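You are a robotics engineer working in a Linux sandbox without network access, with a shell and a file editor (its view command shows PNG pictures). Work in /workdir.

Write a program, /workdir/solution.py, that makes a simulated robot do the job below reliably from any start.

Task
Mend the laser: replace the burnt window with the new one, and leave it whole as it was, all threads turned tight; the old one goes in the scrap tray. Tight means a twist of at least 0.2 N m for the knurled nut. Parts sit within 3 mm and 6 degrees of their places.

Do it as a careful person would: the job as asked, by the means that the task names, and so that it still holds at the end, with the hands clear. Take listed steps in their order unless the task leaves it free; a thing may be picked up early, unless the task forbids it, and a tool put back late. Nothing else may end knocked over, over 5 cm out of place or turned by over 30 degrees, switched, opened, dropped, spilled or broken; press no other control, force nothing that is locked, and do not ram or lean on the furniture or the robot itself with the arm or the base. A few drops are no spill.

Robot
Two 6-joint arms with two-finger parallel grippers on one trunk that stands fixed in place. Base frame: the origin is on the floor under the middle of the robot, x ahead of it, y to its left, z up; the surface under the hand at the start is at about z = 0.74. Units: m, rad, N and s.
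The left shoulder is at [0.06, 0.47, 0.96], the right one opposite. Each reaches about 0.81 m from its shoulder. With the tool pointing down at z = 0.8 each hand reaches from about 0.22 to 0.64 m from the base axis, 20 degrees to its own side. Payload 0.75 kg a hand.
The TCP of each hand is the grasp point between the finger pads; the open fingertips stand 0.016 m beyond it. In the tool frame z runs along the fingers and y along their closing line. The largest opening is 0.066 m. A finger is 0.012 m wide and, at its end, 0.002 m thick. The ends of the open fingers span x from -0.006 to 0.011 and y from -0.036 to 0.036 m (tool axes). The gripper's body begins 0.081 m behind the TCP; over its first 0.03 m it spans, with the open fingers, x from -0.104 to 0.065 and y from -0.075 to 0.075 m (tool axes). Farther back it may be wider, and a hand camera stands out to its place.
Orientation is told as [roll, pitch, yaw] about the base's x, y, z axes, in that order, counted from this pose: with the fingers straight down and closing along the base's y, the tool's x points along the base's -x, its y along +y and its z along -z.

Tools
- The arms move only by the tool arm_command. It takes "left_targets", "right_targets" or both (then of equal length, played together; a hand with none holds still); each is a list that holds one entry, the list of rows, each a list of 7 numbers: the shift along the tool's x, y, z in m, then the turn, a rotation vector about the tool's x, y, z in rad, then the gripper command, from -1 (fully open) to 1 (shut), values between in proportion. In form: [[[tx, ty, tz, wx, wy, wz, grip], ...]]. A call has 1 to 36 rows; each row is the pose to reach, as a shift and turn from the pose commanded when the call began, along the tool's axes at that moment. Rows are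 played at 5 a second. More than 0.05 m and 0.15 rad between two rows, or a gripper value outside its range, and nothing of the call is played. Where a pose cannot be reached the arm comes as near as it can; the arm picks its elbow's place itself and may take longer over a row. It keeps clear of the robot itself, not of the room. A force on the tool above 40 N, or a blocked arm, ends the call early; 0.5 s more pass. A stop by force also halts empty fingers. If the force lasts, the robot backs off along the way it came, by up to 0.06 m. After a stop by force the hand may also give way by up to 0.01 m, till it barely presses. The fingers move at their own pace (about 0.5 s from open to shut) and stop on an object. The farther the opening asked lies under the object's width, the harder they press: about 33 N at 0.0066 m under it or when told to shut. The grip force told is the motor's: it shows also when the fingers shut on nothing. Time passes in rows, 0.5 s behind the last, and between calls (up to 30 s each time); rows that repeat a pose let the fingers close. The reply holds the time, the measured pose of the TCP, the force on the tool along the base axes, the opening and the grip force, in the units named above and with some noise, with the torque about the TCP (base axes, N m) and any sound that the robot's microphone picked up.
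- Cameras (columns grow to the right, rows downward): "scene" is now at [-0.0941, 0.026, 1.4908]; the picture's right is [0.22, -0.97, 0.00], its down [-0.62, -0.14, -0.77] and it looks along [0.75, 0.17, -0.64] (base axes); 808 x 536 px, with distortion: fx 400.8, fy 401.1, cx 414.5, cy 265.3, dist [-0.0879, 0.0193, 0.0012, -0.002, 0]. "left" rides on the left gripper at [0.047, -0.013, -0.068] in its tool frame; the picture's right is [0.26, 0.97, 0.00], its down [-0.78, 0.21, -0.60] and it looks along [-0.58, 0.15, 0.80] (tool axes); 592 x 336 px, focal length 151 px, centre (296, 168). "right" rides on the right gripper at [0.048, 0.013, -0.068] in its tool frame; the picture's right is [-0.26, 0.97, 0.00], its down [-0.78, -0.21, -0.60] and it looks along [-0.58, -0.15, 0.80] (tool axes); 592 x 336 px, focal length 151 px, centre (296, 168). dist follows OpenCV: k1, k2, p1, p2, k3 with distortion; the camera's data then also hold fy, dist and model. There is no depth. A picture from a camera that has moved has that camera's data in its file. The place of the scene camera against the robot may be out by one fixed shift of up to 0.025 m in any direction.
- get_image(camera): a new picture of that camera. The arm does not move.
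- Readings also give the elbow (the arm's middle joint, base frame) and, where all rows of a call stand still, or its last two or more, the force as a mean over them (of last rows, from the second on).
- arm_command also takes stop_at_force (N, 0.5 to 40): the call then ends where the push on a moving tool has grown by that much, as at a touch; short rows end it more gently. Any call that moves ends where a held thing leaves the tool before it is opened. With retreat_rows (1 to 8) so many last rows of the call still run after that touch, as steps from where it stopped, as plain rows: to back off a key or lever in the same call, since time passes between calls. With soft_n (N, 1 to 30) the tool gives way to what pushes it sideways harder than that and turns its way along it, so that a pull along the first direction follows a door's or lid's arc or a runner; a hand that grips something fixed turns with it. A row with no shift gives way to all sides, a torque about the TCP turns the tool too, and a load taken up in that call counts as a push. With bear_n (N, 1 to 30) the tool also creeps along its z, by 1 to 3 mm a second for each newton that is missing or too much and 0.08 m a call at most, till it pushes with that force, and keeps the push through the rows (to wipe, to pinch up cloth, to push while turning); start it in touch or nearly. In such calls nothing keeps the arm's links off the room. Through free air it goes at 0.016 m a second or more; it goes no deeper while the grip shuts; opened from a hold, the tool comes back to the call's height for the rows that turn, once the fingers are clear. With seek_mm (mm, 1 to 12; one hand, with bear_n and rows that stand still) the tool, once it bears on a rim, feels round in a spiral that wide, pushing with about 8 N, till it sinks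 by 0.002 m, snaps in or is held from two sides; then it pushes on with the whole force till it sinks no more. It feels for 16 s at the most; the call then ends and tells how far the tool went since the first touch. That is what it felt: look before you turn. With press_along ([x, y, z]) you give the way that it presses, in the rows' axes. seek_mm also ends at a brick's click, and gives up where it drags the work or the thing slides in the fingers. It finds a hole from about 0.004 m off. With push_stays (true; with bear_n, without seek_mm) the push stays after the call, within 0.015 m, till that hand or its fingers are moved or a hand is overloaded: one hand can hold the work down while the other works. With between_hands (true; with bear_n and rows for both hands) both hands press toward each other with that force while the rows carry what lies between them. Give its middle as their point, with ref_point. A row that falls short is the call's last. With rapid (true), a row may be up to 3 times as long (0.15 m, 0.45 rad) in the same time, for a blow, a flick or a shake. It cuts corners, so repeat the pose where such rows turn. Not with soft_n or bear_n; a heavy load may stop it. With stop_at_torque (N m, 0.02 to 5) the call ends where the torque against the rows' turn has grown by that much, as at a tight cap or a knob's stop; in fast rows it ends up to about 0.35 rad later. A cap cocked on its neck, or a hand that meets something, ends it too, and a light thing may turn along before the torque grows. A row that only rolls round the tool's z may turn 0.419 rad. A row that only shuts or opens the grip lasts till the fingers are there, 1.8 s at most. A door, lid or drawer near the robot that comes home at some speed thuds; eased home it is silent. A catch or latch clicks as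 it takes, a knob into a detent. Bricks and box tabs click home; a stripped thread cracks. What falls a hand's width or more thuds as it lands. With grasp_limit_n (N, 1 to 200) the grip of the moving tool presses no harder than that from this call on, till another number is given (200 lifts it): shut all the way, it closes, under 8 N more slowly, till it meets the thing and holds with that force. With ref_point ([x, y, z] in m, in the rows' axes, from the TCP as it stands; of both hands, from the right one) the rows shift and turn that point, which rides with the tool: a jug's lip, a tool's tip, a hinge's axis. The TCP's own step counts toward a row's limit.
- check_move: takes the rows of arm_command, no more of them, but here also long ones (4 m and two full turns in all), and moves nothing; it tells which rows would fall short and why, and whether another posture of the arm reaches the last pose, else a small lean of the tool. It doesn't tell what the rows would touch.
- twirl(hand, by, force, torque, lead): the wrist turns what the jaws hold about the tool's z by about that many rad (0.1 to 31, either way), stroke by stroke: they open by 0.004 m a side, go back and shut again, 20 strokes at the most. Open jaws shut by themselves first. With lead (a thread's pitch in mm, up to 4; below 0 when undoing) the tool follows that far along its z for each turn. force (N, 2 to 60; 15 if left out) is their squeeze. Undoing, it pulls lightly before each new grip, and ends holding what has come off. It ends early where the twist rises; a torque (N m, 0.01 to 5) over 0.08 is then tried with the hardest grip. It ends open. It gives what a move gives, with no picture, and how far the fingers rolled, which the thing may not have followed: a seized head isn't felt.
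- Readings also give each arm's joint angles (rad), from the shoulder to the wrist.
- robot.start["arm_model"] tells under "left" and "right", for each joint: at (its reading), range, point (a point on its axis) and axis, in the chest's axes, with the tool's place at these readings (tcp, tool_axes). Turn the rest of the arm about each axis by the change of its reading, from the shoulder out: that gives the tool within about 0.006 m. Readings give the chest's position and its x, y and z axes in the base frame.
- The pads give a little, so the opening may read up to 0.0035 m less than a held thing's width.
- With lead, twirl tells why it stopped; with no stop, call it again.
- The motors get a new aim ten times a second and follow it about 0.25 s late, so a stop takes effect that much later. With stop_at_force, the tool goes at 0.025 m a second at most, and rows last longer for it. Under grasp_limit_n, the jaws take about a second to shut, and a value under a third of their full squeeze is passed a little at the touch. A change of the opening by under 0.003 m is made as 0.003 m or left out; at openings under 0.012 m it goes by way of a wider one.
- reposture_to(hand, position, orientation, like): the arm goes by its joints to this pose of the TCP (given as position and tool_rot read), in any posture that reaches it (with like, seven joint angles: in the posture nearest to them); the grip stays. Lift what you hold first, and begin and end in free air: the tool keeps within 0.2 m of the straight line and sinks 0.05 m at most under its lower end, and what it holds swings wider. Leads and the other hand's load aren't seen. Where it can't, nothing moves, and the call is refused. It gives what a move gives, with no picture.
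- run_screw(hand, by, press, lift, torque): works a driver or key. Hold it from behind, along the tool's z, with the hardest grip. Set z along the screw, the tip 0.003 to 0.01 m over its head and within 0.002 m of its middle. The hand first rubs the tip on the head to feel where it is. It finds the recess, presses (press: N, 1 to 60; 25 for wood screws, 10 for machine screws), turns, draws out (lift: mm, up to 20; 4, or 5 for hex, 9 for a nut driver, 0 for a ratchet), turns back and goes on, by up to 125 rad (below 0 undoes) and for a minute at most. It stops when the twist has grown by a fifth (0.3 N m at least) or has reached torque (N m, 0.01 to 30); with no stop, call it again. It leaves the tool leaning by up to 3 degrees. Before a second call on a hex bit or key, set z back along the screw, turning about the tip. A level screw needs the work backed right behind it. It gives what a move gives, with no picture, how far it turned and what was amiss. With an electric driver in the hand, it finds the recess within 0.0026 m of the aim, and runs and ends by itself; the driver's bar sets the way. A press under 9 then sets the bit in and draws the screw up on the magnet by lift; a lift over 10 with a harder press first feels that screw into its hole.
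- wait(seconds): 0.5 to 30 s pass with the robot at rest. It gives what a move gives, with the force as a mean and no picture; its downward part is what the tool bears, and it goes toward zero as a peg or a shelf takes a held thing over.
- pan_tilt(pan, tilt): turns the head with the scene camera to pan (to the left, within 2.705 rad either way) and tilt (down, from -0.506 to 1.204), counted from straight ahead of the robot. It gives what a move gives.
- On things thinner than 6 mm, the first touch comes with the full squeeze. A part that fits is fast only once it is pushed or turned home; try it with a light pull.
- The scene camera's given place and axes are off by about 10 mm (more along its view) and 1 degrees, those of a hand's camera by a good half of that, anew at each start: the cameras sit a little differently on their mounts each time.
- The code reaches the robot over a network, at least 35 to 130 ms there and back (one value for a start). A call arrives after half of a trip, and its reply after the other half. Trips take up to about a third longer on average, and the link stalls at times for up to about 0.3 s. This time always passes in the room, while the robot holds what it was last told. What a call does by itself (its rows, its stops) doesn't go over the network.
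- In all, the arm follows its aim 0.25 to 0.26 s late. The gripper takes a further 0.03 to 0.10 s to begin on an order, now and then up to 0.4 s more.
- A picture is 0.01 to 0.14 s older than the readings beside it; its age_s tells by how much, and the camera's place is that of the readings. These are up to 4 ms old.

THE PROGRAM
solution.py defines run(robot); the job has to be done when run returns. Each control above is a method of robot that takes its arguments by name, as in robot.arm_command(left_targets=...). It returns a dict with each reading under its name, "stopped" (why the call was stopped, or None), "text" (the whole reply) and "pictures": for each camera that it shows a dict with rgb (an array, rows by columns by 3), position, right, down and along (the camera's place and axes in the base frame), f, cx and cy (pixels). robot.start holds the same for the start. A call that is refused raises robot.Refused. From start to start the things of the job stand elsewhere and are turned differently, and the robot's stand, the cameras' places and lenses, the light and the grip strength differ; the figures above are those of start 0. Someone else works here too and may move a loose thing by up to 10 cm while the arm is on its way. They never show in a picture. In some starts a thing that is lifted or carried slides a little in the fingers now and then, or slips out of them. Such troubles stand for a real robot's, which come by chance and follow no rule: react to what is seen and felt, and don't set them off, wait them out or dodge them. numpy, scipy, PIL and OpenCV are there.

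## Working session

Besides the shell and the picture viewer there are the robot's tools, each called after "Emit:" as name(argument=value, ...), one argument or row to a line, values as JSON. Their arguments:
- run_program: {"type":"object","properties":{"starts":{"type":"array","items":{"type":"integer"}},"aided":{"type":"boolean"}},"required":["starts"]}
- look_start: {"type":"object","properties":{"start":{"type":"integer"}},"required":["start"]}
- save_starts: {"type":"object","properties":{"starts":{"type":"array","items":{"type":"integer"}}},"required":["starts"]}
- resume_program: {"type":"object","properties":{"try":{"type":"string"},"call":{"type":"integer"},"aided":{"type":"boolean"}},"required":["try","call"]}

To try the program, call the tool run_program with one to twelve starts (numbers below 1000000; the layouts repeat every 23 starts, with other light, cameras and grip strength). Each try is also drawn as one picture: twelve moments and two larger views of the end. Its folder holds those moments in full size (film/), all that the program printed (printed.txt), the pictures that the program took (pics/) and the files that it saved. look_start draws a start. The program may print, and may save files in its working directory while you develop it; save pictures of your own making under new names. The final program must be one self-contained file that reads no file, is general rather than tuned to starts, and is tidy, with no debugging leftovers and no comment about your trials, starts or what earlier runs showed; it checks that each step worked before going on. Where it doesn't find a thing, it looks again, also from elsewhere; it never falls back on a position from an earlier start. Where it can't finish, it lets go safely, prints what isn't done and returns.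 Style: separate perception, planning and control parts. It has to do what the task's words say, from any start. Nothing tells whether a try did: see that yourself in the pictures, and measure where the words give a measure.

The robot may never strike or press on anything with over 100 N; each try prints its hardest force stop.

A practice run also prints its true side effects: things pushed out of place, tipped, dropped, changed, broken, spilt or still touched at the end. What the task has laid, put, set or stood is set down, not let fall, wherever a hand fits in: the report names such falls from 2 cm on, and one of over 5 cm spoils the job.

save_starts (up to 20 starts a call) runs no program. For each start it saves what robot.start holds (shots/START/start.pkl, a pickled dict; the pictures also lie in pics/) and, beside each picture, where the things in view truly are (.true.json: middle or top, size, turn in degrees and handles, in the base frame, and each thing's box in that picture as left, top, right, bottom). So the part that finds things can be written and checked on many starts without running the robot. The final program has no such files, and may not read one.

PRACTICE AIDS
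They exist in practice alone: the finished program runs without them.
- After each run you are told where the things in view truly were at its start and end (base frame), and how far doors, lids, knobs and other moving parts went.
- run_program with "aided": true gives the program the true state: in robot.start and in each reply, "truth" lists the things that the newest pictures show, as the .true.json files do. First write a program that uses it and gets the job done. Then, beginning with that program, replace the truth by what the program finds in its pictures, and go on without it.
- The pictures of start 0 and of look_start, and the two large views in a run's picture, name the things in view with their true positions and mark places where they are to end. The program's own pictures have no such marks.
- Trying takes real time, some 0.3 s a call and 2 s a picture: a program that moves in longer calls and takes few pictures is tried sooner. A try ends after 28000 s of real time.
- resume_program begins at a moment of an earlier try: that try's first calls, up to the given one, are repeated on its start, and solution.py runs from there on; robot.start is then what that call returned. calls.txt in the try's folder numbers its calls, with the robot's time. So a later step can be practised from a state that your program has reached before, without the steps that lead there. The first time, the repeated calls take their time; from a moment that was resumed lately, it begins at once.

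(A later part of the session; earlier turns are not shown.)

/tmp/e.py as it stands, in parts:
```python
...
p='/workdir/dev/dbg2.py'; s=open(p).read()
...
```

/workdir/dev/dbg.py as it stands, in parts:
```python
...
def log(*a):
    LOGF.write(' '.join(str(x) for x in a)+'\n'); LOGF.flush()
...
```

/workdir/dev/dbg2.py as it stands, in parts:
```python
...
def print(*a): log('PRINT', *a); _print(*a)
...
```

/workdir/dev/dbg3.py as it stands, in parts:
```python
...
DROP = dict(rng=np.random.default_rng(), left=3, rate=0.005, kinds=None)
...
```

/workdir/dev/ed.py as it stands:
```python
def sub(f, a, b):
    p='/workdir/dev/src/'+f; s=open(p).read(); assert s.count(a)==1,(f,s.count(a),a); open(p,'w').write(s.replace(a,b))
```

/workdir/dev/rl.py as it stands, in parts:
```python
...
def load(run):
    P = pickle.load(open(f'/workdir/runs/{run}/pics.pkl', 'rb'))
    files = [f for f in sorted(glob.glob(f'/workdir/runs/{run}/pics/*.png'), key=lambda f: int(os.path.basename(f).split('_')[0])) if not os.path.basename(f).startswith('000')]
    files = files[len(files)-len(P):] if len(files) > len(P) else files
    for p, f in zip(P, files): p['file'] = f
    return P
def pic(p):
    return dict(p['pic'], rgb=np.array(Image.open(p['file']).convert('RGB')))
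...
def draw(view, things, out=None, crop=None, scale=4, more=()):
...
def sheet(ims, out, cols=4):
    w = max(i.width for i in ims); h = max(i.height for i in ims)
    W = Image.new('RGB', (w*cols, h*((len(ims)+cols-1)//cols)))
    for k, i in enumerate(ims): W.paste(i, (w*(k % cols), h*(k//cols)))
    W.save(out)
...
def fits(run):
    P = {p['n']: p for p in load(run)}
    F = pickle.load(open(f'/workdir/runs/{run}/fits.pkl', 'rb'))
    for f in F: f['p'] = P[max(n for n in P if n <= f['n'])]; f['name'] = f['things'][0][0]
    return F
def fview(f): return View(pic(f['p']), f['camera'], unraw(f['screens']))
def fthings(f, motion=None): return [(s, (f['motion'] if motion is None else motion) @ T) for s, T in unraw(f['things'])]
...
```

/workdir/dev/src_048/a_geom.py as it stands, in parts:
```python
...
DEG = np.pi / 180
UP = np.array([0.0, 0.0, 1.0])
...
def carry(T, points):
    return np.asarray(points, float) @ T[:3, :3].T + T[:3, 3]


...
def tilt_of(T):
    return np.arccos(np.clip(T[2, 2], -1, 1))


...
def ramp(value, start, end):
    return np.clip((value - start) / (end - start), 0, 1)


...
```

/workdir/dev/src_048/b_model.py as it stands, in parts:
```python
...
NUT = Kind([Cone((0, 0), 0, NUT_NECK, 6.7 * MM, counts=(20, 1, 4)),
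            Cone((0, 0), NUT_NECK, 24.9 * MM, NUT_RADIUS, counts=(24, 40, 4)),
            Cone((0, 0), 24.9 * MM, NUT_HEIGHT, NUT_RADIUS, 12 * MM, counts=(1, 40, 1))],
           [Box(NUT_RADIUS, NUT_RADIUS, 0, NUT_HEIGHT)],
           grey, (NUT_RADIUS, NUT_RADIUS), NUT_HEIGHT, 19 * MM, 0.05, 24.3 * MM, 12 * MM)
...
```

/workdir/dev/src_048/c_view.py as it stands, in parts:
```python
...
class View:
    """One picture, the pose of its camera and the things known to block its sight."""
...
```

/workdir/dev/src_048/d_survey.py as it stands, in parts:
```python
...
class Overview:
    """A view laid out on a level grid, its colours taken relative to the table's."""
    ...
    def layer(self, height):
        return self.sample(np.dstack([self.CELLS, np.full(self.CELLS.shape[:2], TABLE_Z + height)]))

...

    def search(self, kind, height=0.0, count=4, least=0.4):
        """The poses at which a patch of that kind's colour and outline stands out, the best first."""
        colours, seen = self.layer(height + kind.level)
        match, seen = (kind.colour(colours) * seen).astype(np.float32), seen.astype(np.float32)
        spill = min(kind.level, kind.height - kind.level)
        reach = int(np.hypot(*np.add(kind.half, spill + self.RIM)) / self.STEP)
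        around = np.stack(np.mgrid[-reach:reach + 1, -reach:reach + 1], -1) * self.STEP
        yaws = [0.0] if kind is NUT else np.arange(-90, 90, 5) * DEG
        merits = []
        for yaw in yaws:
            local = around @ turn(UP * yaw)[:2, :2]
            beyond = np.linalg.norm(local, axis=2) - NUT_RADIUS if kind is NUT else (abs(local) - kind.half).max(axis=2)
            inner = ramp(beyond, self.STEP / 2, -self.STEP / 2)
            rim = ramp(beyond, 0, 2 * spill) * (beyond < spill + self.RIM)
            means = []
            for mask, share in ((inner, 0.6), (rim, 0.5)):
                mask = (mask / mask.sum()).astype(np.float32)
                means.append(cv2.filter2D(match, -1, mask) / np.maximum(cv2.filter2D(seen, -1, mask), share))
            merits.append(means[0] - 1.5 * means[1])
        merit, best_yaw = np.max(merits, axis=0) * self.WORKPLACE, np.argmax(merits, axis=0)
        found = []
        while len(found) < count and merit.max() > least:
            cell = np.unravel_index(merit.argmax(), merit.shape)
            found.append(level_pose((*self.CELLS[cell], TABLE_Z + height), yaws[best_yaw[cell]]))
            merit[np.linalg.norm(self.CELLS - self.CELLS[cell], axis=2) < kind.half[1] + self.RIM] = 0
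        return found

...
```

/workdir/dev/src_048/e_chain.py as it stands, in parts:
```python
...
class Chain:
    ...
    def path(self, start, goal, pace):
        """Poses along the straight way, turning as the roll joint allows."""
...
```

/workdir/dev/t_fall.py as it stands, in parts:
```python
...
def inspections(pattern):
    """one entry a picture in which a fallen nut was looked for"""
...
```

View /tmp/a.png

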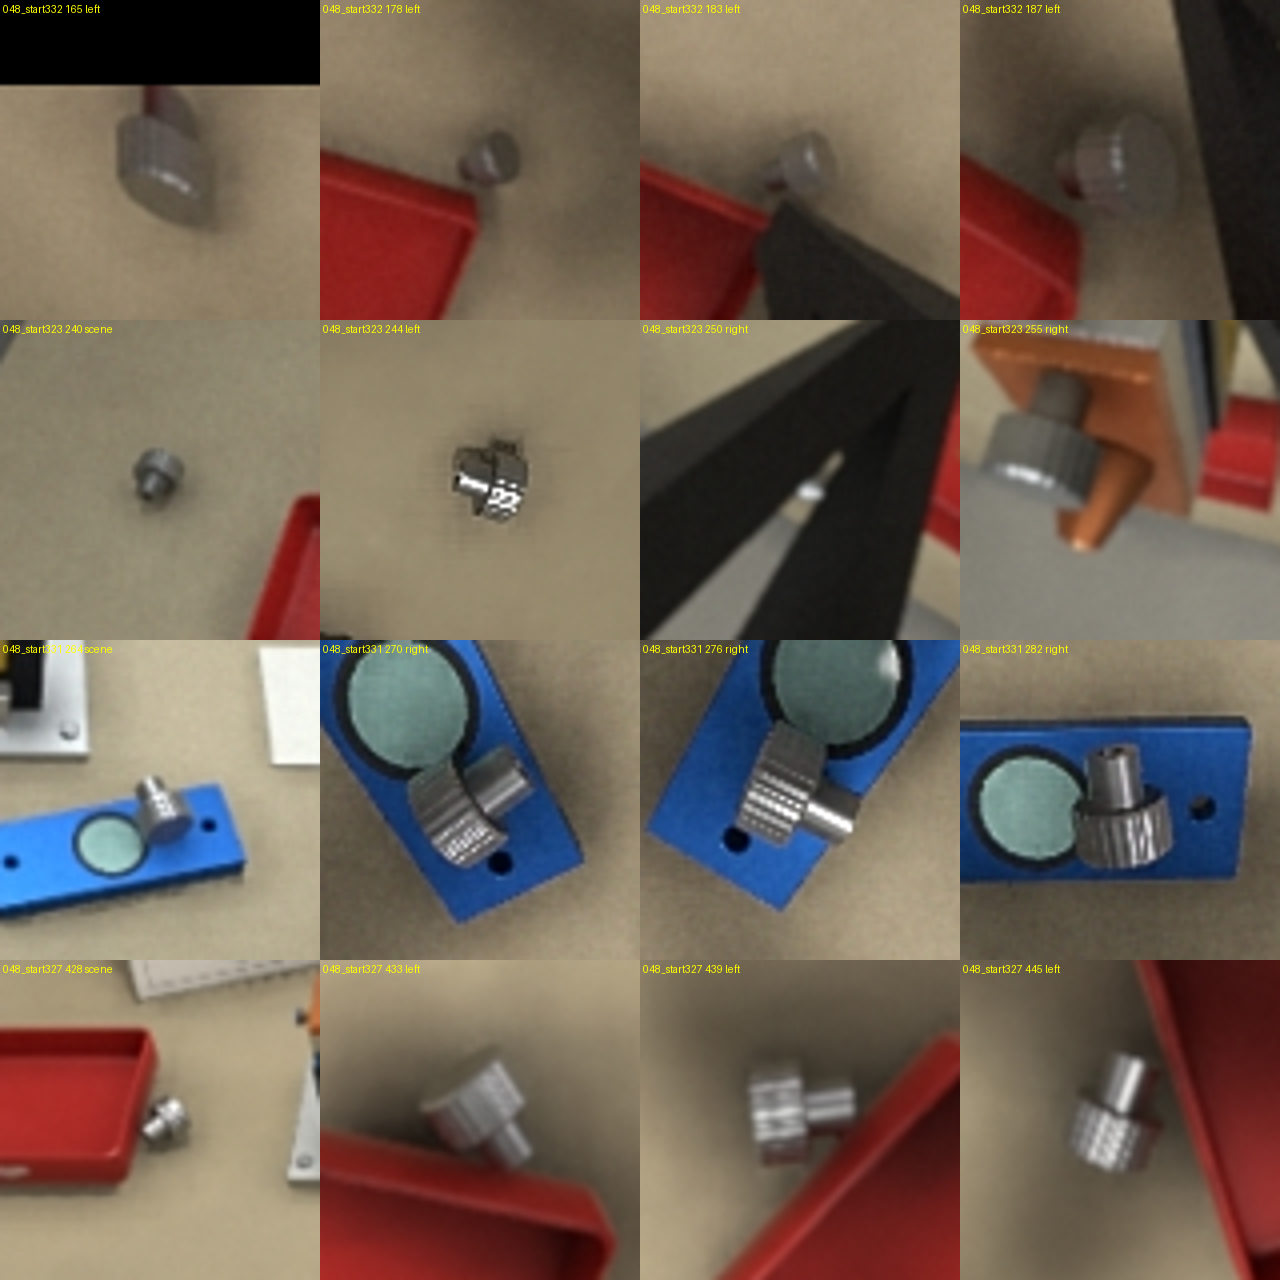

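```bash
cd /workdir; cat dev/src/c_view.py; sed -n 1,400p dev/src/a_geom.py | grep -n "^def \|^class \|^    def " | tr '\n' ';' | sed 's/[0-9]*:  *def /./g; s/[0-9]*:def //g'; cat dev/t_fall.py
```

```text
# ======================================================================
# Perception: fitting shapes to the edges in a picture
# ======================================================================

def camera_pose(picture):
    return pose(picture["position"], nearest_turn(np.array([picture["right"], picture["down"], picture["along"]]).T))


class View:
    """One picture, the pose of its camera and the things known to block its sight."""

    def __init__(self, picture, camera, screens=()):
        self.rgb = np.asarray(picture["rgb"])
        self.camera, self.screens = camera, list(screens)
        self.focal = np.array([picture["f"], picture.get("fy", picture["f"])], float)
        self.centre = np.array([picture["cx"], picture["cy"]]) - 0.5
        self.warp = np.array(picture.get("dist", np.zeros(5)), float)
        self.size = np.array(self.rgb.shape[1::-1])
        level = max(np.percentile(self.rgb[::4, ::4].mean(axis=2), 80), 30.0)
        light = self.rgb.astype(np.float32) / np.float32(level)
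        r, _, b = cv2.split(cv2.GaussianBlur(light, (0, 0), 1.0))
        # Edges are looked for in the three colours and in the hue, which parts steel from shadow.
        self.tone = np.dstack([cv2.GaussianBlur(np.sqrt(0.6 * light + 0.01), (0, 0), 0.6), 1.5 * (b - r) / (b + r + 0.25)])
        self._ridges = None

    def correct(self, motion):
        """Moves the camera, and the screens that ride with it."""
        self.camera = motion @ self.camera
        self.screens = [(shape, motion @ T) for shape, T in self.screens]

    def pixels(self, points):
        """Where points of the camera frame show."""
        flat = points[..., :2] / np.maximum(points[..., 2:], 1e-4)
        if self.warp.any():
            k1, k2, p1, p2, k3 = self.warp
            x, y = np.clip(flat[..., 0], -3, 3), np.clip(flat[..., 1], -3, 3)
            r2 = x * x + y * y
            swell = 1 + r2 * (k1 + r2 * (k2 + r2 * k3))
            flat = np.stack([x * swell + 2 * p1 * x * y + p2 * (r2 + 2 * x * x),
                             y * swell + p1 * (r2 + 2 * y * y) + 2 * p2 * x * y], -1)
        return flat * self.focal + self.centre

    def project(self, points):
        return self.pixels(carry(inverse(self.camera), points))

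    def normals(self, points, tangents):
        run = self.pixels(points + 1e-5 * tangents) - self.pixels(points)
        run /= np.linalg.norm(run, axis=-1, keepdims=True) + 1e-15
        return np.stack([-run[..., 1], run[..., 0]], -1)

    def shows(self, points, screens=()):
        """Which points are in the picture and behind nothing."""
        local = carry(inverse(self.camera), points)
        at = self.pixels(local)
        clear = (local[:, 2] > 0.01) & (at > 3).all(axis=1) & (at < self.size - 4).all(axis=1)
        clear[clear] = ~hidden(self.screens + list(screens), self.camera[:3, 3], points[clear])
        return clear

    def marks(self, things):
        """The edge points of (shape, pose) pairs that can be seen, with their tangents."""
        points, tangents = [], []
        for shape, T in things:
            eye = carry(inverse(T), self.camera[:3, 3])
            for edge in (edge for solid in shape for edge in solid.marks(eye)):
                points.append(carry(T, edge[0]))
                tangents.append(edge[1] @ T[:3, :3].T)
        points, tangents = np.vstack(points), np.vstack(tangents)
        clear = self.shows(points, things)
        return points[clear], tangents[clear]

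    def edges_across(self, at, normals, reach, rising=False):
        """Offsets and strengths of the edges along each normal; rising keeps dark-to-light ones."""
        steps = np.arange(-reach - 0.5, reach + 0.6, 0.5)
        along = np.c_[-normals[:, 1], normals[:, 0]]
        profile = 0
        for side in (-1, 0, 1):
            grid = (at[:, None] + steps[:, None] * normals[:, None] + side * along[:, None]).astype(np.float32)
            profile = profile + cv2.remap(self.tone, grid[..., 0], grid[..., 1], cv2.INTER_LINEAR,
                                          borderMode=cv2.BORDER_REPLICATE)
        slope = (profile[:, 2:] - profile[:, :-2]) / 3
        slope = slope[..., :3].mean(axis=2) if rising else np.linalg.norm(slope, axis=2)
        before, peak, after = slope[:, :-2], slope[:, 1:-1], slope[:, 2:]
        found = (peak > before) & (peak >= after) & (peak > 0.015)
        offset = steps[2:-2] + 0.25 * (before - after) / np.minimum(before - 2 * peak + after, -1e-9)
        return np.where(found, offset, 1e3), np.where(found, np.minimum(peak / 0.06, 1), 0)

    def ridges(self):
        """Blurred edge strength for eight directions of the normal."""
        if self._ridges is None:
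            dx, dy = (cv2.Sobel(self.tone, cv2.CV_32F, *order, scale=1 / 8) for order in ((1, 0), (0, 1)))
            xx, xy, yy = (dx * dx).sum(axis=2), (dx * dy).sum(axis=2), (dy * dy).sum(axis=2)
            strength = np.clip((np.sqrt(xx + yy) - 0.012) / 0.04, 0, 1)
            angle = np.arctan2(2 * xy, xx - yy) / 2
            self._ridges = np.array([cv2.GaussianBlur(strength * np.cos(angle - k * np.pi / 8) ** 16, (0, 0), 2.0)
                                     for k in range(8)])
        return self._ridges


class Fit:
    """Slides a rigid group of things until its edges lie on those of a view.

    The group turns about and shifts along the axes of pivot; doubt holds the
    standard deviations of those three turns and three shifts. Afterwards
    motion is the correction found, score the share of marks that met an edge
    and count the number of marks in sight.
    """

    NOISE_PX = 2.0

    def __init__(self, view, things, pivot, doubt, tries=4):
        self.view, self.things, self.pivot = view, things, pivot
        self.doubt = np.array(doubt, float)
        self.motion, self.score, self.count = np.eye(4), 0.0, 0
        self.spread = self.doubt
        trials = [self._refine(start, (2.5, 1.8, 1.2)) for start in self._starts(tries)]
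        trials = [trial for trial in trials if trial]
        best = trials and self._refine(max(trials, key=self._merit)[0], (1.2, 0.9, 0.8))
        if best:
            self.change, self.score, self.count, self.spread = best
            self.motion = self._motion(self.change)

    def _motion(self, change):
        return self.pivot @ pose(change[3:], turn(change[:3])) @ inverse(self.pivot)

    def _merit(self, trial):
        return trial[1] - 0.004 * ((trial[0] / self.doubt) ** 2).sum()

    def _marks(self, change):
        motion = self._motion(change)
        return self.view.marks([(shape, motion @ T) for shape, T in self.things])

    def _starts(self, tries):
        """The prior guess, and the best distinct ones of many guesses around it."""
        starts = [np.zeros(6)]
        points, tangents = self._marks(starts[0])
        if tries < 2 or len(points) < 12:
            return starts
        view, dice = self.view, np.random.default_rng(1)
        few = dice.permutation(len(points))[:160]
        to_camera = inverse(view.camera)
        normals = view.normals(carry(to_camera, points[few]), tangents[few] @ to_camera[:3, :3].T)
        layer = np.round(np.arctan2(normals[:, 1], normals[:, 0]) * 8 / np.pi).astype(int) % 8
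        local = carry(inverse(self.pivot), points[few])
        guesses = dice.normal(size=(400 * tries, 6)) * self.doubt * 1.2
        for narrowing in (0.35, 0.15, 0):
            moved = local @ turn(guesses[:, :3]).transpose(0, 2, 1) + guesses[:, None, 3:]
            at = view.pixels(carry(to_camera @ self.pivot, moved))
            cell = np.clip(np.round(at), 0, view.size - 1).astype(int)
            merit = view.ridges()[layer, cell[..., 1], cell[..., 0]].mean(axis=1)
            order = np.argsort(0.001 * ((guesses / self.doubt) ** 2).sum(axis=1) - merit)
            if narrowing:
                kept = guesses[order[:10 * tries]]
                spawn = np.repeat(kept, 20, axis=0)
                guesses = np.vstack([kept, spawn + dice.normal(size=spawn.shape) * self.doubt * narrowing])
        chosen = []
        for i in order[:40 * tries]:
            if len(chosen) < tries and all(np.linalg.norm(at[i] - at[j], axis=1).mean() > 2.5 for j in chosen):
                chosen.append(i)
        return starts + list(guesses[chosen])

    def _edges(self, at, normals, reach):
        return self.view.edges_across(at, normals, reach)

    def _refine(self, change, widths):
        view, to_camera = self.view, inverse(self.view.camera)
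        axes = to_camera[:3, :3] @ self.pivot[:3, :3]
        prior = np.diag(self.doubt ** -2.0)
        for width in widths:
            points, tangents = self._marks(change)
            if len(points) < 12:
                return None
            points = carry(to_camera, points)
            normals = view.normals(points, tangents @ to_camera[:3, :3].T)
            offset, strength = self._edges(view.pixels(points), normals, np.ceil(2.5 * width + 1))
            depth = points[:, 2:]
            pull = view.focal[0] / depth * np.c_[normals, -(normals * points[:, :2]).sum(axis=1)[:, None] / depth]
            lever = points - carry(to_camera @ self.pivot, change[3:])
            slopes = np.c_[np.cross(lever, pull) @ axes, pull @ axes]
            step = np.zeros(6)
            for _ in range(4):
                miss = offset - (slopes @ step)[:, None]
                vote = strength * np.exp(-0.5 * (miss / width) ** 2)
                total = vote.sum(axis=1)
                weighted = slopes.T * (total / (total + 0.2) / self.NOISE_PX ** 2)
                stiffness = weighted @ slopes + prior
                mean_miss = (vote * miss).sum(axis=1) / (total + 1e-9)
                step += np.linalg.solve(stiffness, weighted @ mean_miss - prior @ (change + step))
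            change = change + step
        return change, vote.max(axis=1).mean(), len(points), np.sqrt(np.diag(np.linalg.inv(stiffness)))


class FingerFit(Fit):
    """Fits the outline of the dark fingers, with the tool frame as the world."""

    NOISE_PX = 1.0

    def __init__(self, view, opening, doubt):
        self.outline = finger_marks(opening)
        super().__init__(view, [], view.camera, doubt, tries=6)

    def _marks(self, change):
        motion = self._motion(change)
        points, tangents = carry(motion, self.outline[0]), self.outline[1] @ motion[:3, :3].T
        clear = self.view.shows(points)
        return points[clear], tangents[clear]

    def _edges(self, at, normals, reach):
        return self.view.edges_across(at, normals, reach, rising=True)


26:class Trouble(Exception):;30:class Blocked(Trouble):;34:class Slipped(Trouble):;turn(vector):;turn_of(matrix):;pose(place=(0, 0, 0), axes=np.eye(3)):;level_pose(place, yaw=0.0):;inverse(T):;carry(T, points):;shifted(T, by):;backed(T, by):;gap(T, goal):;nearest_turn(matrix):;yaw_of(T):;tilt_of(T):;unit(vector):;wrap(angle, period=2 * np.pi):;ramp(value, start, end):;grid(*axes):;apart(T, other):;line_marks(start, end, count):;ring_marks(centre, radius, count):;130:class Hull:;.__init__(self, corners, margin):;.marks(self, eye):;.swollen(self, margin):;.clearance(self, points):;.hides(self, eye, points):;156:class Box(Hull):;.__init__(self, half_x, half_y, low, high, counts=(12, 26, 3)):;.marks(self, eye):;170:class Cone:;.__init__(self, centre, low, high, radius, top_radius=None, counts=(28, 28, 6)):;.swollen(self, margin):;.marks(self, eye):;.hides(self, eye, points):;209:class Drawing:;.__init__(self, *edges):;.marks(self, eye):;.swollen(self, margin):;.hides(self, eye, points):;swollen(things, margin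):;hidden(things, eye, points):;clearance(things, points):;exec(open('/workdir/dev/rl.py').read())
def inspections(pattern):
    """one entry a picture in which a fallen nut was looked for"""
    D=[]
    for d in sorted(glob.glob('/workdir/runs/'+pattern)):
        run=os.path.basename(d); F=fits(run); by={}
        for f in F:
            if f['name']=='FALLEN_NUT' or f['name']=='NUT' and abs(f['doubt'][2]-0.15)<1e-9: by.setdefault(f['n'],[]).append(f)
        seen=[]
        for n,fs in by.items():
            f=fs[0]; guess=f['things'][0][1]
            key=np.r_[guess[:3,3],f['camera'][:3,3]]
            if any(abs(key-k).max()<0.012 for k in seen): continue
            seen.append(key)
            t=[t for t in f['p']['truth'] if t['name']=='knurled nut' and np.linalg.norm((np.array(t['centre'])-guess[:3,3]-UP*0.012))<0.035]
            D.append(dict(run=run,n=n,f=f,guess=level_pose(guess[:3,3]),true=t[0] if t else None,best=max(fs,key=lambda f:f['score']),laser=state(run,n)['laser']))
    return D
```

```bash
cd /workdir; sed -n '/^class Hull/,$p' dev/src/a_geom.py
```

```text
class Hull:
    """A convex solid that hides what lies behind it; margin swells it."""

    def __init__(self, corners, margin):
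        self.corners = corners
        self.planes = np.unique(ConvexHull(corners).equations.round(7), axis=0)
        self.planes[:, 3] -= margin

    def marks(self, eye):
        return []

    def swollen(self, margin):
        return Hull(self.corners, margin)

    def clearance(self, points):
        return (points @ self.planes[:, :3].T + self.planes[:, 3]).max(axis=1).min()

    def hides(self, eye, points):
        rate = (points - eye) @ self.planes[:, :3].T
        rate = np.where(abs(rate) < 1e-12, 1e-12, rate)
        cut = -(self.planes[:, :3] @ eye + self.planes[:, 3]) / rate
        enter = np.where(rate < 0, cut, 0).max(axis=1)
        leave = np.where(rate > 0, cut, 1).min(axis=1)
        return np.maximum(enter, 0) < np.minimum(leave, 1)


class Box(Hull):
    """A box about the z axis, with so many marks on its x, y and z edges."""

    def __init__(self, half_x, half_y, low, high, counts=(12, 26, 3)):
        corners = grid((-half_x, half_x), (-half_y, half_y), (low, high))
        super().__init__(corners, -0.3 * MM)
        self.edges = [line_marks(corners[i], corners[i + bit], count)
                      for bit, count in zip((4, 2, 1), counts) for i in range(8)
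                      if count and not i & bit]

    def marks(self, eye):
        return self.edges


class Cone:
    """An upright cylinder or cut cone, with so many marks on its lower rim, upper rim and flanks."""

    def __init__(self, centre, low, high, radius, top_radius=None, counts=(28, 28, 6)):
        self.centre, self.low, self.high = np.array(centre, float), low, high
        self.radius, self.top_radius = radius, top_radius or radius
        self.slope = (self.top_radius - radius) / (high - low)
        self.counts = counts

    def swollen(self, margin):
        return Cone(self.centre, self.low - margin, self.high + margin, self.radius + margin, self.top_radius + margin)

    def marks(self, eye):
        out = [ring_marks((*self.centre, self.low), self.radius, self.counts[0]),
               ring_marks((*self.centre, self.high), self.top_radius, self.counts[1])]
        away = eye[:2] - self.centre
        cos = (self.radius + self.slope * (eye[2] - self.low)) / max(np.linalg.norm(away), 1e-6)
        if abs(cos) < 1:
            for angle in np.arctan2(away[1], away[0]) + np.arccos(cos) * np.array([-1, 1]):
                way = np.array([np.cos(angle), np.sin(angle)])
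                out.append(line_marks((*self.centre + self.radius * way, self.low),
                                      (*self.centre + self.top_radius * way, self.high),
                                      self.counts[2]))
        return out

    def hides(self, eye, points):
        skin = 0.3 * MM
        ray = points - eye
        rise = np.where(abs(ray[:, 2]) < 1e-9, 1e-9, ray[:, 2])
        ends = np.sort(np.clip((np.array([[self.low + skin], [self.high - skin]]) - eye[2]) / rise, 0, 1), 0)
        radius = self.radius - skin + self.slope * (eye[2] - self.low)
        away = eye[:2] - self.centre
        a = (ray[:, :2] ** 2).sum(axis=1) - (self.slope * rise) ** 2
        b = ray[:, :2] @ away - radius * self.slope * rise
        at = np.vstack([ends, np.clip(-b / np.maximum(a, 1e-12), *ends)])
        inside = (a * at ** 2 + 2 * b * at + away @ away - radius ** 2).min(axis=0) < 0
        return inside & (ends[1] > ends[0])


class Drawing:
    """Edges on a surface: holes, labels."""

    def __init__(self, *edges):
        self.edges = list(edges)

    def marks(self, eye):
        return self.edges

    def swollen(self, margin):
        return self

    def hides(self, eye, points):
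        return np.zeros(len(points), bool)


def swollen(things, margin):
    return [([solid.swollen(margin) for solid in shape], T) for shape, T in things]


def hidden(things, eye, points):
    """Which points lie behind one of the (shape, pose) pairs."""
    clear = np.ones(len(points), bool)
    for shape, T in things:
        back = inverse(T)
        for solid in shape:
            clear[clear] = ~solid.hides(carry(back, eye), carry(back, points[clear]))
    return ~clear


def clearance(things, points):
    """About how far the points keep from the hulls of (shape, pose) pairs."""
    return min(solid.clearance(carry(inverse(T), points)) for shape, T in things for solid in shape)
```

```bash
cd /workdir; cat > /tmp/v.py <<'EOF'
exec(open('/workdir/dev/t_fall.py').read())
D=inspections('048_start323')+inspections('048_start327')+inspections('048_start332')
ims=[]
for d in D:
    if d['true'] and d['n']>235 or d['true'] and '332' in d['run']:
        f=d['best']; T=fthings(f)[0][1]
        print(d['run'],d['n'],d['guess'][:3,3],d['true']['centre'],d['true']['tilt'],f"best {f['score']:.2f} tilt {tilt_of(T)/DEG:.0f}", carry(T,UP*0.0128))
        if len(ims)<16: 
            im=draw(fview(f),fthings(f),crop='auto').resize((300,300)); ImageDraw.Draw(im).text((3,3),f"{d['run'][-3:]} {d['n']} {f['score']:.2f}",fill=(255,255,0)); ims.append(im)
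sheet(ims,'/tmp/a.png',6)
EOF
python3 /tmp/v.py
```

```text
048_start327 406 [0.47 0.28 0.75] [0.48, 0.274, 0.753] 90 best 0.56 tilt 90 [0.48 0.27 0.75]
048_start327 409 [0.47 0.28 0.75] [0.48, 0.274, 0.753] 90 best 0.61 tilt 90 [0.48 0.27 0.75]
048_start327 619 [0.48 0.27 0.74] [0.485, 0.279, 0.753] 90 best 0.63 tilt 90 [0.48 0.28 0.75]
048_start327 1000 [0.47 0.29 0.75] [0.485, 0.279, 0.753] 90 best 0.66 tilt 90 [0.48 0.27 0.75]
048_start327 1002 [0.47 0.28 0.75] [0.485, 0.279, 0.753] 90 best 0.64 tilt 90 [0.48 0.27 0.75]
048_start327 1076 [0.31 0.16 0.74] [0.304, 0.157, 0.752] 64 best 0.36 tilt 65 [0.3  0.16 0.75]
048_start327 1082 [0.31 0.16 0.74] [0.304, 0.157, 0.752] 64 best 0.67 tilt 64 [0.3  0.16 0.75]
048_start327 1088 [0.31 0.16 0.74] [0.304, 0.157, 0.752] 64 best 0.73 tilt 64 [0.3  0.16 0.75]
048_start327 1207 [0.3  0.17 0.75] [0.304, 0.157, 0.752] 64 best 0.86 tilt 64 [0.3  0.15 0.75]
048_start327 1209 [0.3  0.17 0.74] [0.304, 0.157, 0.752] 64 best 0.88 tilt 64 [0.3  0.15 0.75]
048_start332 214 [0.4  0.2  0.74] [0.394, 0.187, 0.752] 64 best 0.45 tilt 64 [0.39 0.19 0.75]
048_start332 220 [0.4  0.2  0.74] [0.394, 0.187, 0.752] 64 best 0.53 tilt 64 [0.4  0.19 0.75]
048_start332 226 [0.4  0.2  0.74] [0.394, 0.187, 0.752] 64 best 0.55 tilt 64 [0.4  0.19 0.75]
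```

View /tmp/a.png

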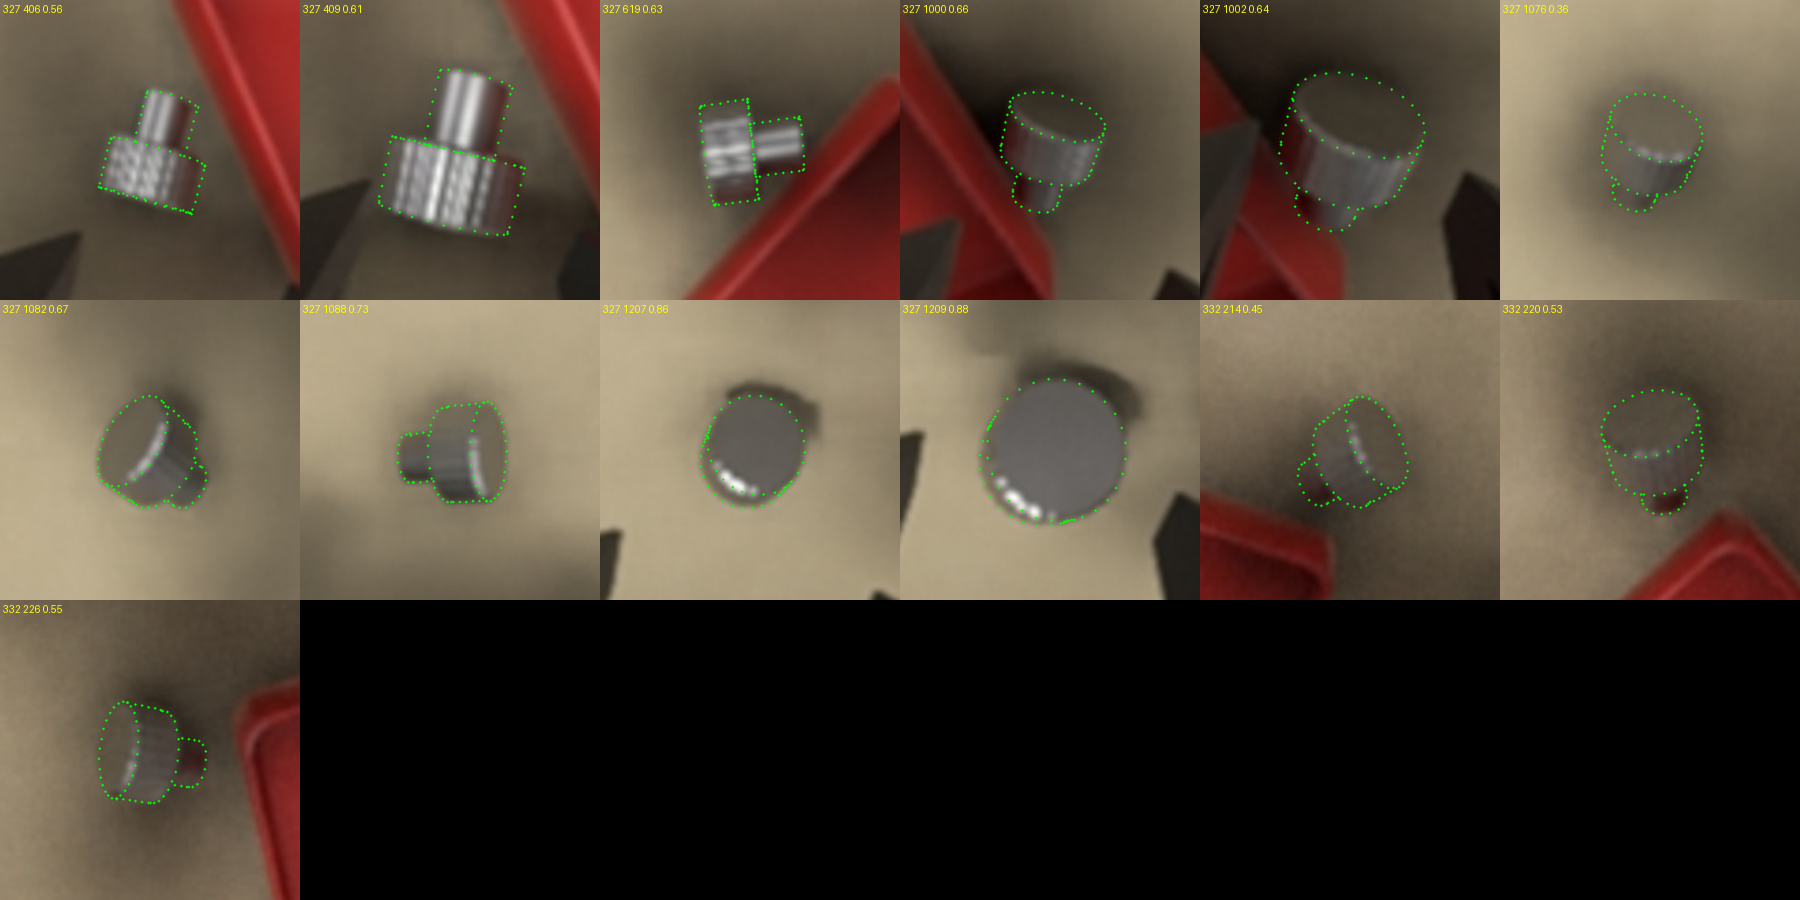

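```bash
cd /workdir; cat > /tmp/e2.py <<'EOF'
exec(open('/workdir/dev/ed.py').read())
sub('d_survey.py','''    def search(self, kind, height=0.0, count=4, least=0.4):
        """The poses at which a patch of that kind's colour and outline stands out, the best first."""
        colours, seen = self.layer(height + kind.level)
        match, seen = (kind.colour(colours) * seen).astype(np.float32), seen.astype(np.float32)
''','''    def novelty(self, earlier, height):
        """How much each cell has changed since an earlier overview, soft shadows aside."""
        change = (self.layer(height)[0] - earlier.layer(height)[0]) * (2, 2, 1)
        return ramp(np.linalg.norm(change - cv2.blur(change, (21, 21)), axis=2), 0.08, 0.24)

    def search(self, kind, height=0.0, count=4, least=0.4, earlier=None):
        """The poses at which a patch of that kind's outline stands out, the best first.

        It stands out by its colour, or by being new since an earlier overview.
        """
        colours, seen = self.layer(height + kind.level)
        match = kind.colour(colours) if earlier is None else self.novelty(earlier, height + kind.level)
        match, seen = (match * seen).astype(np.float32), seen.astype(np.float32)
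''')
EOF
python3 /tmp/e2.py; cat > dev/t_new.py <<'EOF'
exec(open('/workdir/dev/rl.py').read())
import re
for d in sorted(glob.glob('/workdir/runs/04[5678]_start*')):
    run=os.path.basename(d); L=open(d+'/log.txt').read().split('\n'); P=None
    step=None; done=set()
    for i,l in enumerate(L):
        if l.startswith('== STEP'): step=l; si=i
        if re.match(r'-- DROP .* nut|!! TROUBLE.*slipped',l) and 'nut' in step:
            n=int([x for x in L[:i] if x.startswith('#')][-1].split()[0][1:])
            if P is None: P=load(run); F=fits(run)
            before=[p for p in P if p['cam']=='scene' and p['n']<n]
            n0=int([x for x in L[:si] if x.startswith('#')][-1].split()[0][1:])
            e=[p for p in before if p['n']>n0]
            if not e: continue
            e=e[0] if 'take off' in step else e[-1]
            fs=[f for f in F if f['n']>n and f['p']['cam']=='scene' and f['name']=='NUT']
            if not fs: continue
            f=fs[0]; v=fview(f); w=View(pic(e),f['camera'])
            ov=Overview(v); ea=Overview(w)
            tr=[np.array(t['centre']) for t in f['p']['truth'] if t['name']=='knurled nut']
            out=[]
            for lv in (0.6,0.45,0.3,0.15):
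                g=ov.search(NUT,0,6,lv,ea)
                out.append(''.join('T' if any(np.linalg.norm(T[:2,3]-t[:2])<0.025 for t in tr) else 'x' for T in g) or '-')
            g=ov.search(NUT,0,4,0.4)
            print(run,n,out,'colour',''.join('T' if any(np.linalg.norm(T[:2,3]-t[:2])<0.025 for t in tr) else 'x' for T in g),[(t*1000).round().astype(int).tolist() for t in tr if t[2]<0.86])
EOF
python3 dev/t_new.py
```

```text
046_start299 326 ['TT', 'TTxx', 'TTxxx', 'TTxxxx'] colour Txxx [[382, 129, 753], [321, -109, 753]]
046_start300 165 ['T', 'T', 'T', 'TxxT'] colour Txxx [[381, 126, 753]]
046_start301 152 ['-', 'Tx', 'Txxx', 'Txxxxx'] colour xxTx [[380, 189, 753]]
046_start303 155 ['T', 'T', 'T', 'Txxxxx'] colour Txxx [[238, -24, 753]]
046_start304 254 ['T', 'Txx', 'Txx', 'Txxxxx'] colour Txxx [[302, 149, 753], [353, 202, 753]]
046_start305 216 ['T', 'T', 'Txxx', 'Txxxxx'] colour Txxx [[300, 148, 753]]
046_start306 275 ['T', 'T', 'Txxx', 'Txxxxx'] colour xxTx [[442, 155, 753], [417, -67, 763]]
046_start308 226 ['T', 'TTxx', 'TTxxx', 'TTxxxx'] colour Txxx [[382, 126, 753], [351, -185, 753]]
046_start310 249 ['T', 'Tx', 'Txxxx', 'Txxxxx'] colour xxxx [[390, 153, 753]]
046_start310 294 ['TT', 'TT', 'TTxxxx', 'TTxxxx'] colour Txxx [[390, 153, 753], [217, 5, 753]]
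047_start312 246 ['T', 'T', 'T', 'TxxxTx'] colour Txxx [[402, 427, 753], [338, -30, 753]]
047_start312 333 ['T', 'T', 'T', 'TxxTxx'] colour Txxx [[402, 427, 753], [340, -32, 753]]
047_start312 395 ['T', 'T', 'T', 'TxxTxx'] colour xxxx [[402, 427, 753], [351, -198, 757]]
047_start314 257 ['T', 'T', 'Txxxx', 'Txxxxx'] colour Txxx [[441, 156, 753], [408, -148, 753]]
047_start314 304 ['T', 'T', 'Txxxxx', 'Txxxxx'] colour Txxx [[441, 156, 753], [343, -44, 753]]
047_start315 155 ['T', 'Tx', 'Txxxx', 'Txxxxx'] colour Txxx [[364, 126, 753]]
047_start315 241 ['T', 'Tx', 'Txxx', 'Txxxxx'] colour xxxx [[383, 144, 752]]
047_start316 252 ['T', 'TxTx', 'TxTxx', 'TxTxxx'] colour Txxx [[379, 140, 753], [414, -99, 753]]
047_start317 149 ['T', 'T', 'T', 'Txx'] colour xTxx [[459, 108, 753]]
047_start317 207 ['T', 'T', 'T', 'Txxxx'] colour Txxx [[441, 166, 753]]
047_start318 129 ['T', 'T', 'T', 'Txxxx'] colour Txxx [[386, 134, 753]]
047_start318 162 ['T', 'T', 'T', 'Txxxx'] colour Txxx [[386, 134, 753]]
047_start319 204 ['-', 'xTx', 'xTxxx', 'xTxxxx'] colour xxx [[392, 258, 753]]
047_start319 270 ['-', 'Tx', 'Txxxxx', 'Txxxxx'] colour Txxx [[392, 258, 753], [500, 250, 753]]
047_start320 239 ['TT', 'TTx', 'TTx', 'TTxxxx'] colour Txxx [[381, 287, 753], [501, -63, 753]]
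047_start320 300 ['T', 'TTx', 'TTx', 'TTxxxx'] colour Txxx [[381, 287, 753], [270, 24, 753]]
047_start321 156 ['-', '-', 'x', 'xxxxx'] colour xxxx [[173, 290, 752]]
047_start322 259 ['-', 'Tx', 'Tx', 'Txxxxx'] colour xxxx [[383, 129, 753], [562, -176, 13]]
048_start323 152 ['-', '-', 'xxx', 'xxxxxx'] colour Txxx [[444, 181, 753]]
048_start323 234 ['T', 'T', 'Txx', 'Txxxxx'] colour Txxx [[528, 466, 753]]
048_start324 149 ['TT', 'TT', 'TTxxxx', 'TTxxxx'] colour Txxx [[376, 127, 753], [428, -137, 753]]
048_start324 577 ['-', 'x', 'xxxT', 'xxxTxx'] colour Txxx [[376, 127, 753], [428, -137, 753]]
048_start325 176 ['T', 'T', 'T', 'Txxxxx'] colour Txxx [[445, 163, 753]]
048_start325 220 ['T', 'T', 'T', 'Txxxxx'] colour xTxx [[284, 52, 753]]
048_start326 159 ['-', '-', 'x', 'xxxxxx'] colour xxxx [[499, 347, 757]]
048_start327 163 ['T', 'T', 'T', 'TxT'] colour Txxx [[480, 274, 753]]
048_start327 415 ['-', 'T', 'T', 'Tx'] colour Txxx [[485, 279, 753]]
048_start328 162 ['T', 'T', 'T', 'Txx'] colour Txxx [[352, 158, 753]]
048_start328 187 ['T', 'T', 'T', 'Txx'] colour Txxx [[352, 158, 753]]
048_start331 145 ['T', 'T', 'T', 'TxTxx'] colour Txxx [[382, 138, 753]]
048_start331 257 ['Tx', 'Txx', 'Txxx', 'TxxxTT'] colour Txxx [[382, 138, 753], [352, -105, 766]]
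048_start332 158 ['-', 'T', 'Tx', 'Txxxxx'] colour xxxx [[394, 187, 752]]
048_start333 156 ['T', 'T', 'T', 'Txx'] colour xxxx [[441, 132, 753]]
048_start333 178 ['T', 'T', 'T', 'Txx'] colour xxxx [[441, 132, 753]]
048_start334 161 ['-', '-', '-', 'xxxxxx'] colour xxxx [[185, 139, 753]]
```

```bash
cd /workdir; cat > /tmp/e2.py <<'EOF'
exec(open('/workdir/dev/ed.py').read())
sub('d_survey.py','''        """How much each cell has changed since an earlier overview, soft shadows aside."""
        change = (self.layer(height)[0] - earlier.layer(height)[0]) * (2, 2, 1)
        return ramp(np.linalg.norm(change - cv2.blur(change, (21, 21)), axis=2), 0.08, 0.24)
''','''        """How much each cell differs both from its surroundings and from an earlier overview, soft shadows aside."""
        now, before = (overview.layer(height)[0] * (2, 2, 1) for overview in (self, earlier))
        details = [np.linalg.norm(layer - cv2.blur(layer, (21, 21)), axis=2) for layer in (now, now - before)]
        return ramp(np.minimum(*details), 0.08, 0.24)
''')
EOF
python3 /tmp/e2.py; python3 dev/t_new.py | cut -c1-62 | paste - - 
```

```text
046_start299 326 ['TT', 'TTx', 'TTxxx', 'TTxxxx'] colour Txxx 	046_start300 165 ['T', 'T', 'T', 'TxT'] colour Txxx [[381, 126
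046_start301 152 ['-', 'T', 'Txxx', 'Txxxxx'] colour xxTx [[38	046_start303 155 ['T', 'T', 'T', 'Txxxxx'] colour Txxx [[238, 
046_start304 254 ['TT', 'TTx', 'TTxxxx', 'TTxxxx'] colour Txxx	046_start305 216 ['T', 'T', 'Txxx', 'Txxxxx'] colour Txxx [[30
046_start306 275 ['-', '-', 'TTxxxx', 'TTxxxx'] colour xxTx [[	046_start308 226 ['TT', 'TTxx', 'TTxxxx', 'TTxxxx'] colour Txx
046_start310 249 ['T', 'Txx', 'Txx', 'Txxxxx'] colour xxxx [[3	046_start310 294 ['TT', 'TTx', 'TTxxxx', 'TTxxxx'] colour Txxx
047_start312 246 ['T', 'T', 'T', 'TxTxxx'] colour Txxx [[402, 	047_start312 333 ['T', 'T', 'T', 'TxTxxx'] colour Txxx [[402, 
047_start312 395 ['T', 'T', 'T', 'TTxxxx'] colour xxxx [[402, 	047_start314 257 ['T', 'Tx', 'TxTxxx', 'TxTxxx'] colour Txxx [
047_start314 304 ['T', 'T', 'TxTxxx', 'TxTxxx'] colour Txxx [[	047_start315 155 ['T', 'Tx', 'Txxxx', 'Txxxxx'] colour Txxx [[
047_start315 241 ['T', 'Tx', 'Txxx', 'Txxxxx'] colour xxxx [[3	047_start316 252 ['TT', 'TTxx', 'TTxxx', 'TTxxxx'] colour Txxx
047_start317 149 ['T', 'T', 'T', 'Txx'] colour xTxx [[459, 108	047_start317 207 ['T', 'T', 'T', 'Txxxx'] colour Txxx [[441, 1
047_start318 129 ['T', 'T', 'T', 'Txxx'] colour Txxx [[386, 13	047_start318 162 ['T', 'T', 'T', 'Txxx'] colour Txxx [[386, 13
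047_start319 204 ['-', 'xT', 'xTx', 'xTxxxx'] colour xxx [[392	047_start319 270 ['T', 'TxT', 'TxTxxT', 'TxTxxT'] colour Txxx 
047_start320 239 ['TT', 'TTx', 'TTx', 'TTxxxx'] colour Txxx [[	047_start320 300 ['TT', 'TTx', 'TTx', 'TTxxxx'] colour Txxx [[
047_start321 156 ['-', '-', 'x', 'xxxxx'] colour xxxx [[173, 2	047_start322 259 ['T', 'T', 'Txxxx', 'Txxxxx'] colour xxxx [[3
048_start323 152 ['-', '-', 'x', 'xTxxxx'] colour Txxx [[444, 	048_start323 234 ['T', 'T', 'Tx', 'Txxxxx'] colour Txxx [[528,
048_start324 149 ['TTT', 'TTT', 'TTTxxx', 'TTTxxx'] colour Txx	048_start324 577 ['T', 'Txx', 'TxxxTx', 'TxxxTx'] colour Txxx 
048_start325 176 ['T', 'T', 'T', 'Txxxx'] colour Txxx [[445, 1	048_start325 220 ['T', 'T', 'T', 'Txxxxx'] colour xTxx [[284, 
048_start326 159 ['-', '-', 'x', 'xxxxxx'] colour xxxx [[499, 	048_start327 163 ['T', 'T', 'T', 'T'] colour Txxx [[480, 274, 
048_start327 415 ['T', 'T', 'T', 'Tx'] colour Txxx [[485, 279,	048_start328 162 ['T', 'T', 'T', 'Txx'] colour Txxx [[352, 158
048_start328 187 ['T', 'T', 'T', 'Txx'] colour Txxx [[352, 158	048_start331 145 ['T', 'T', 'T', 'TxTxxx'] colour Txxx [[382, 
048_start331 257 ['Tx', 'Txxx', 'Txxxxx', 'Txxxxx'] colour Txx	048_start332 158 ['-', 'T', 'Tx', 'Txxxxx'] colour xxxx [[394,
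048_start333 156 ['T', 'T', 'T', 'Tx'] colour xxxx [[441, 132,	048_start333 178 ['T', 'T', 'T', 'Tx'] colour xxxx [[441, 132,
048_start334 161 ['-', '-', '-', 'xxxxx'] colour xxxx [[185, 1	
```

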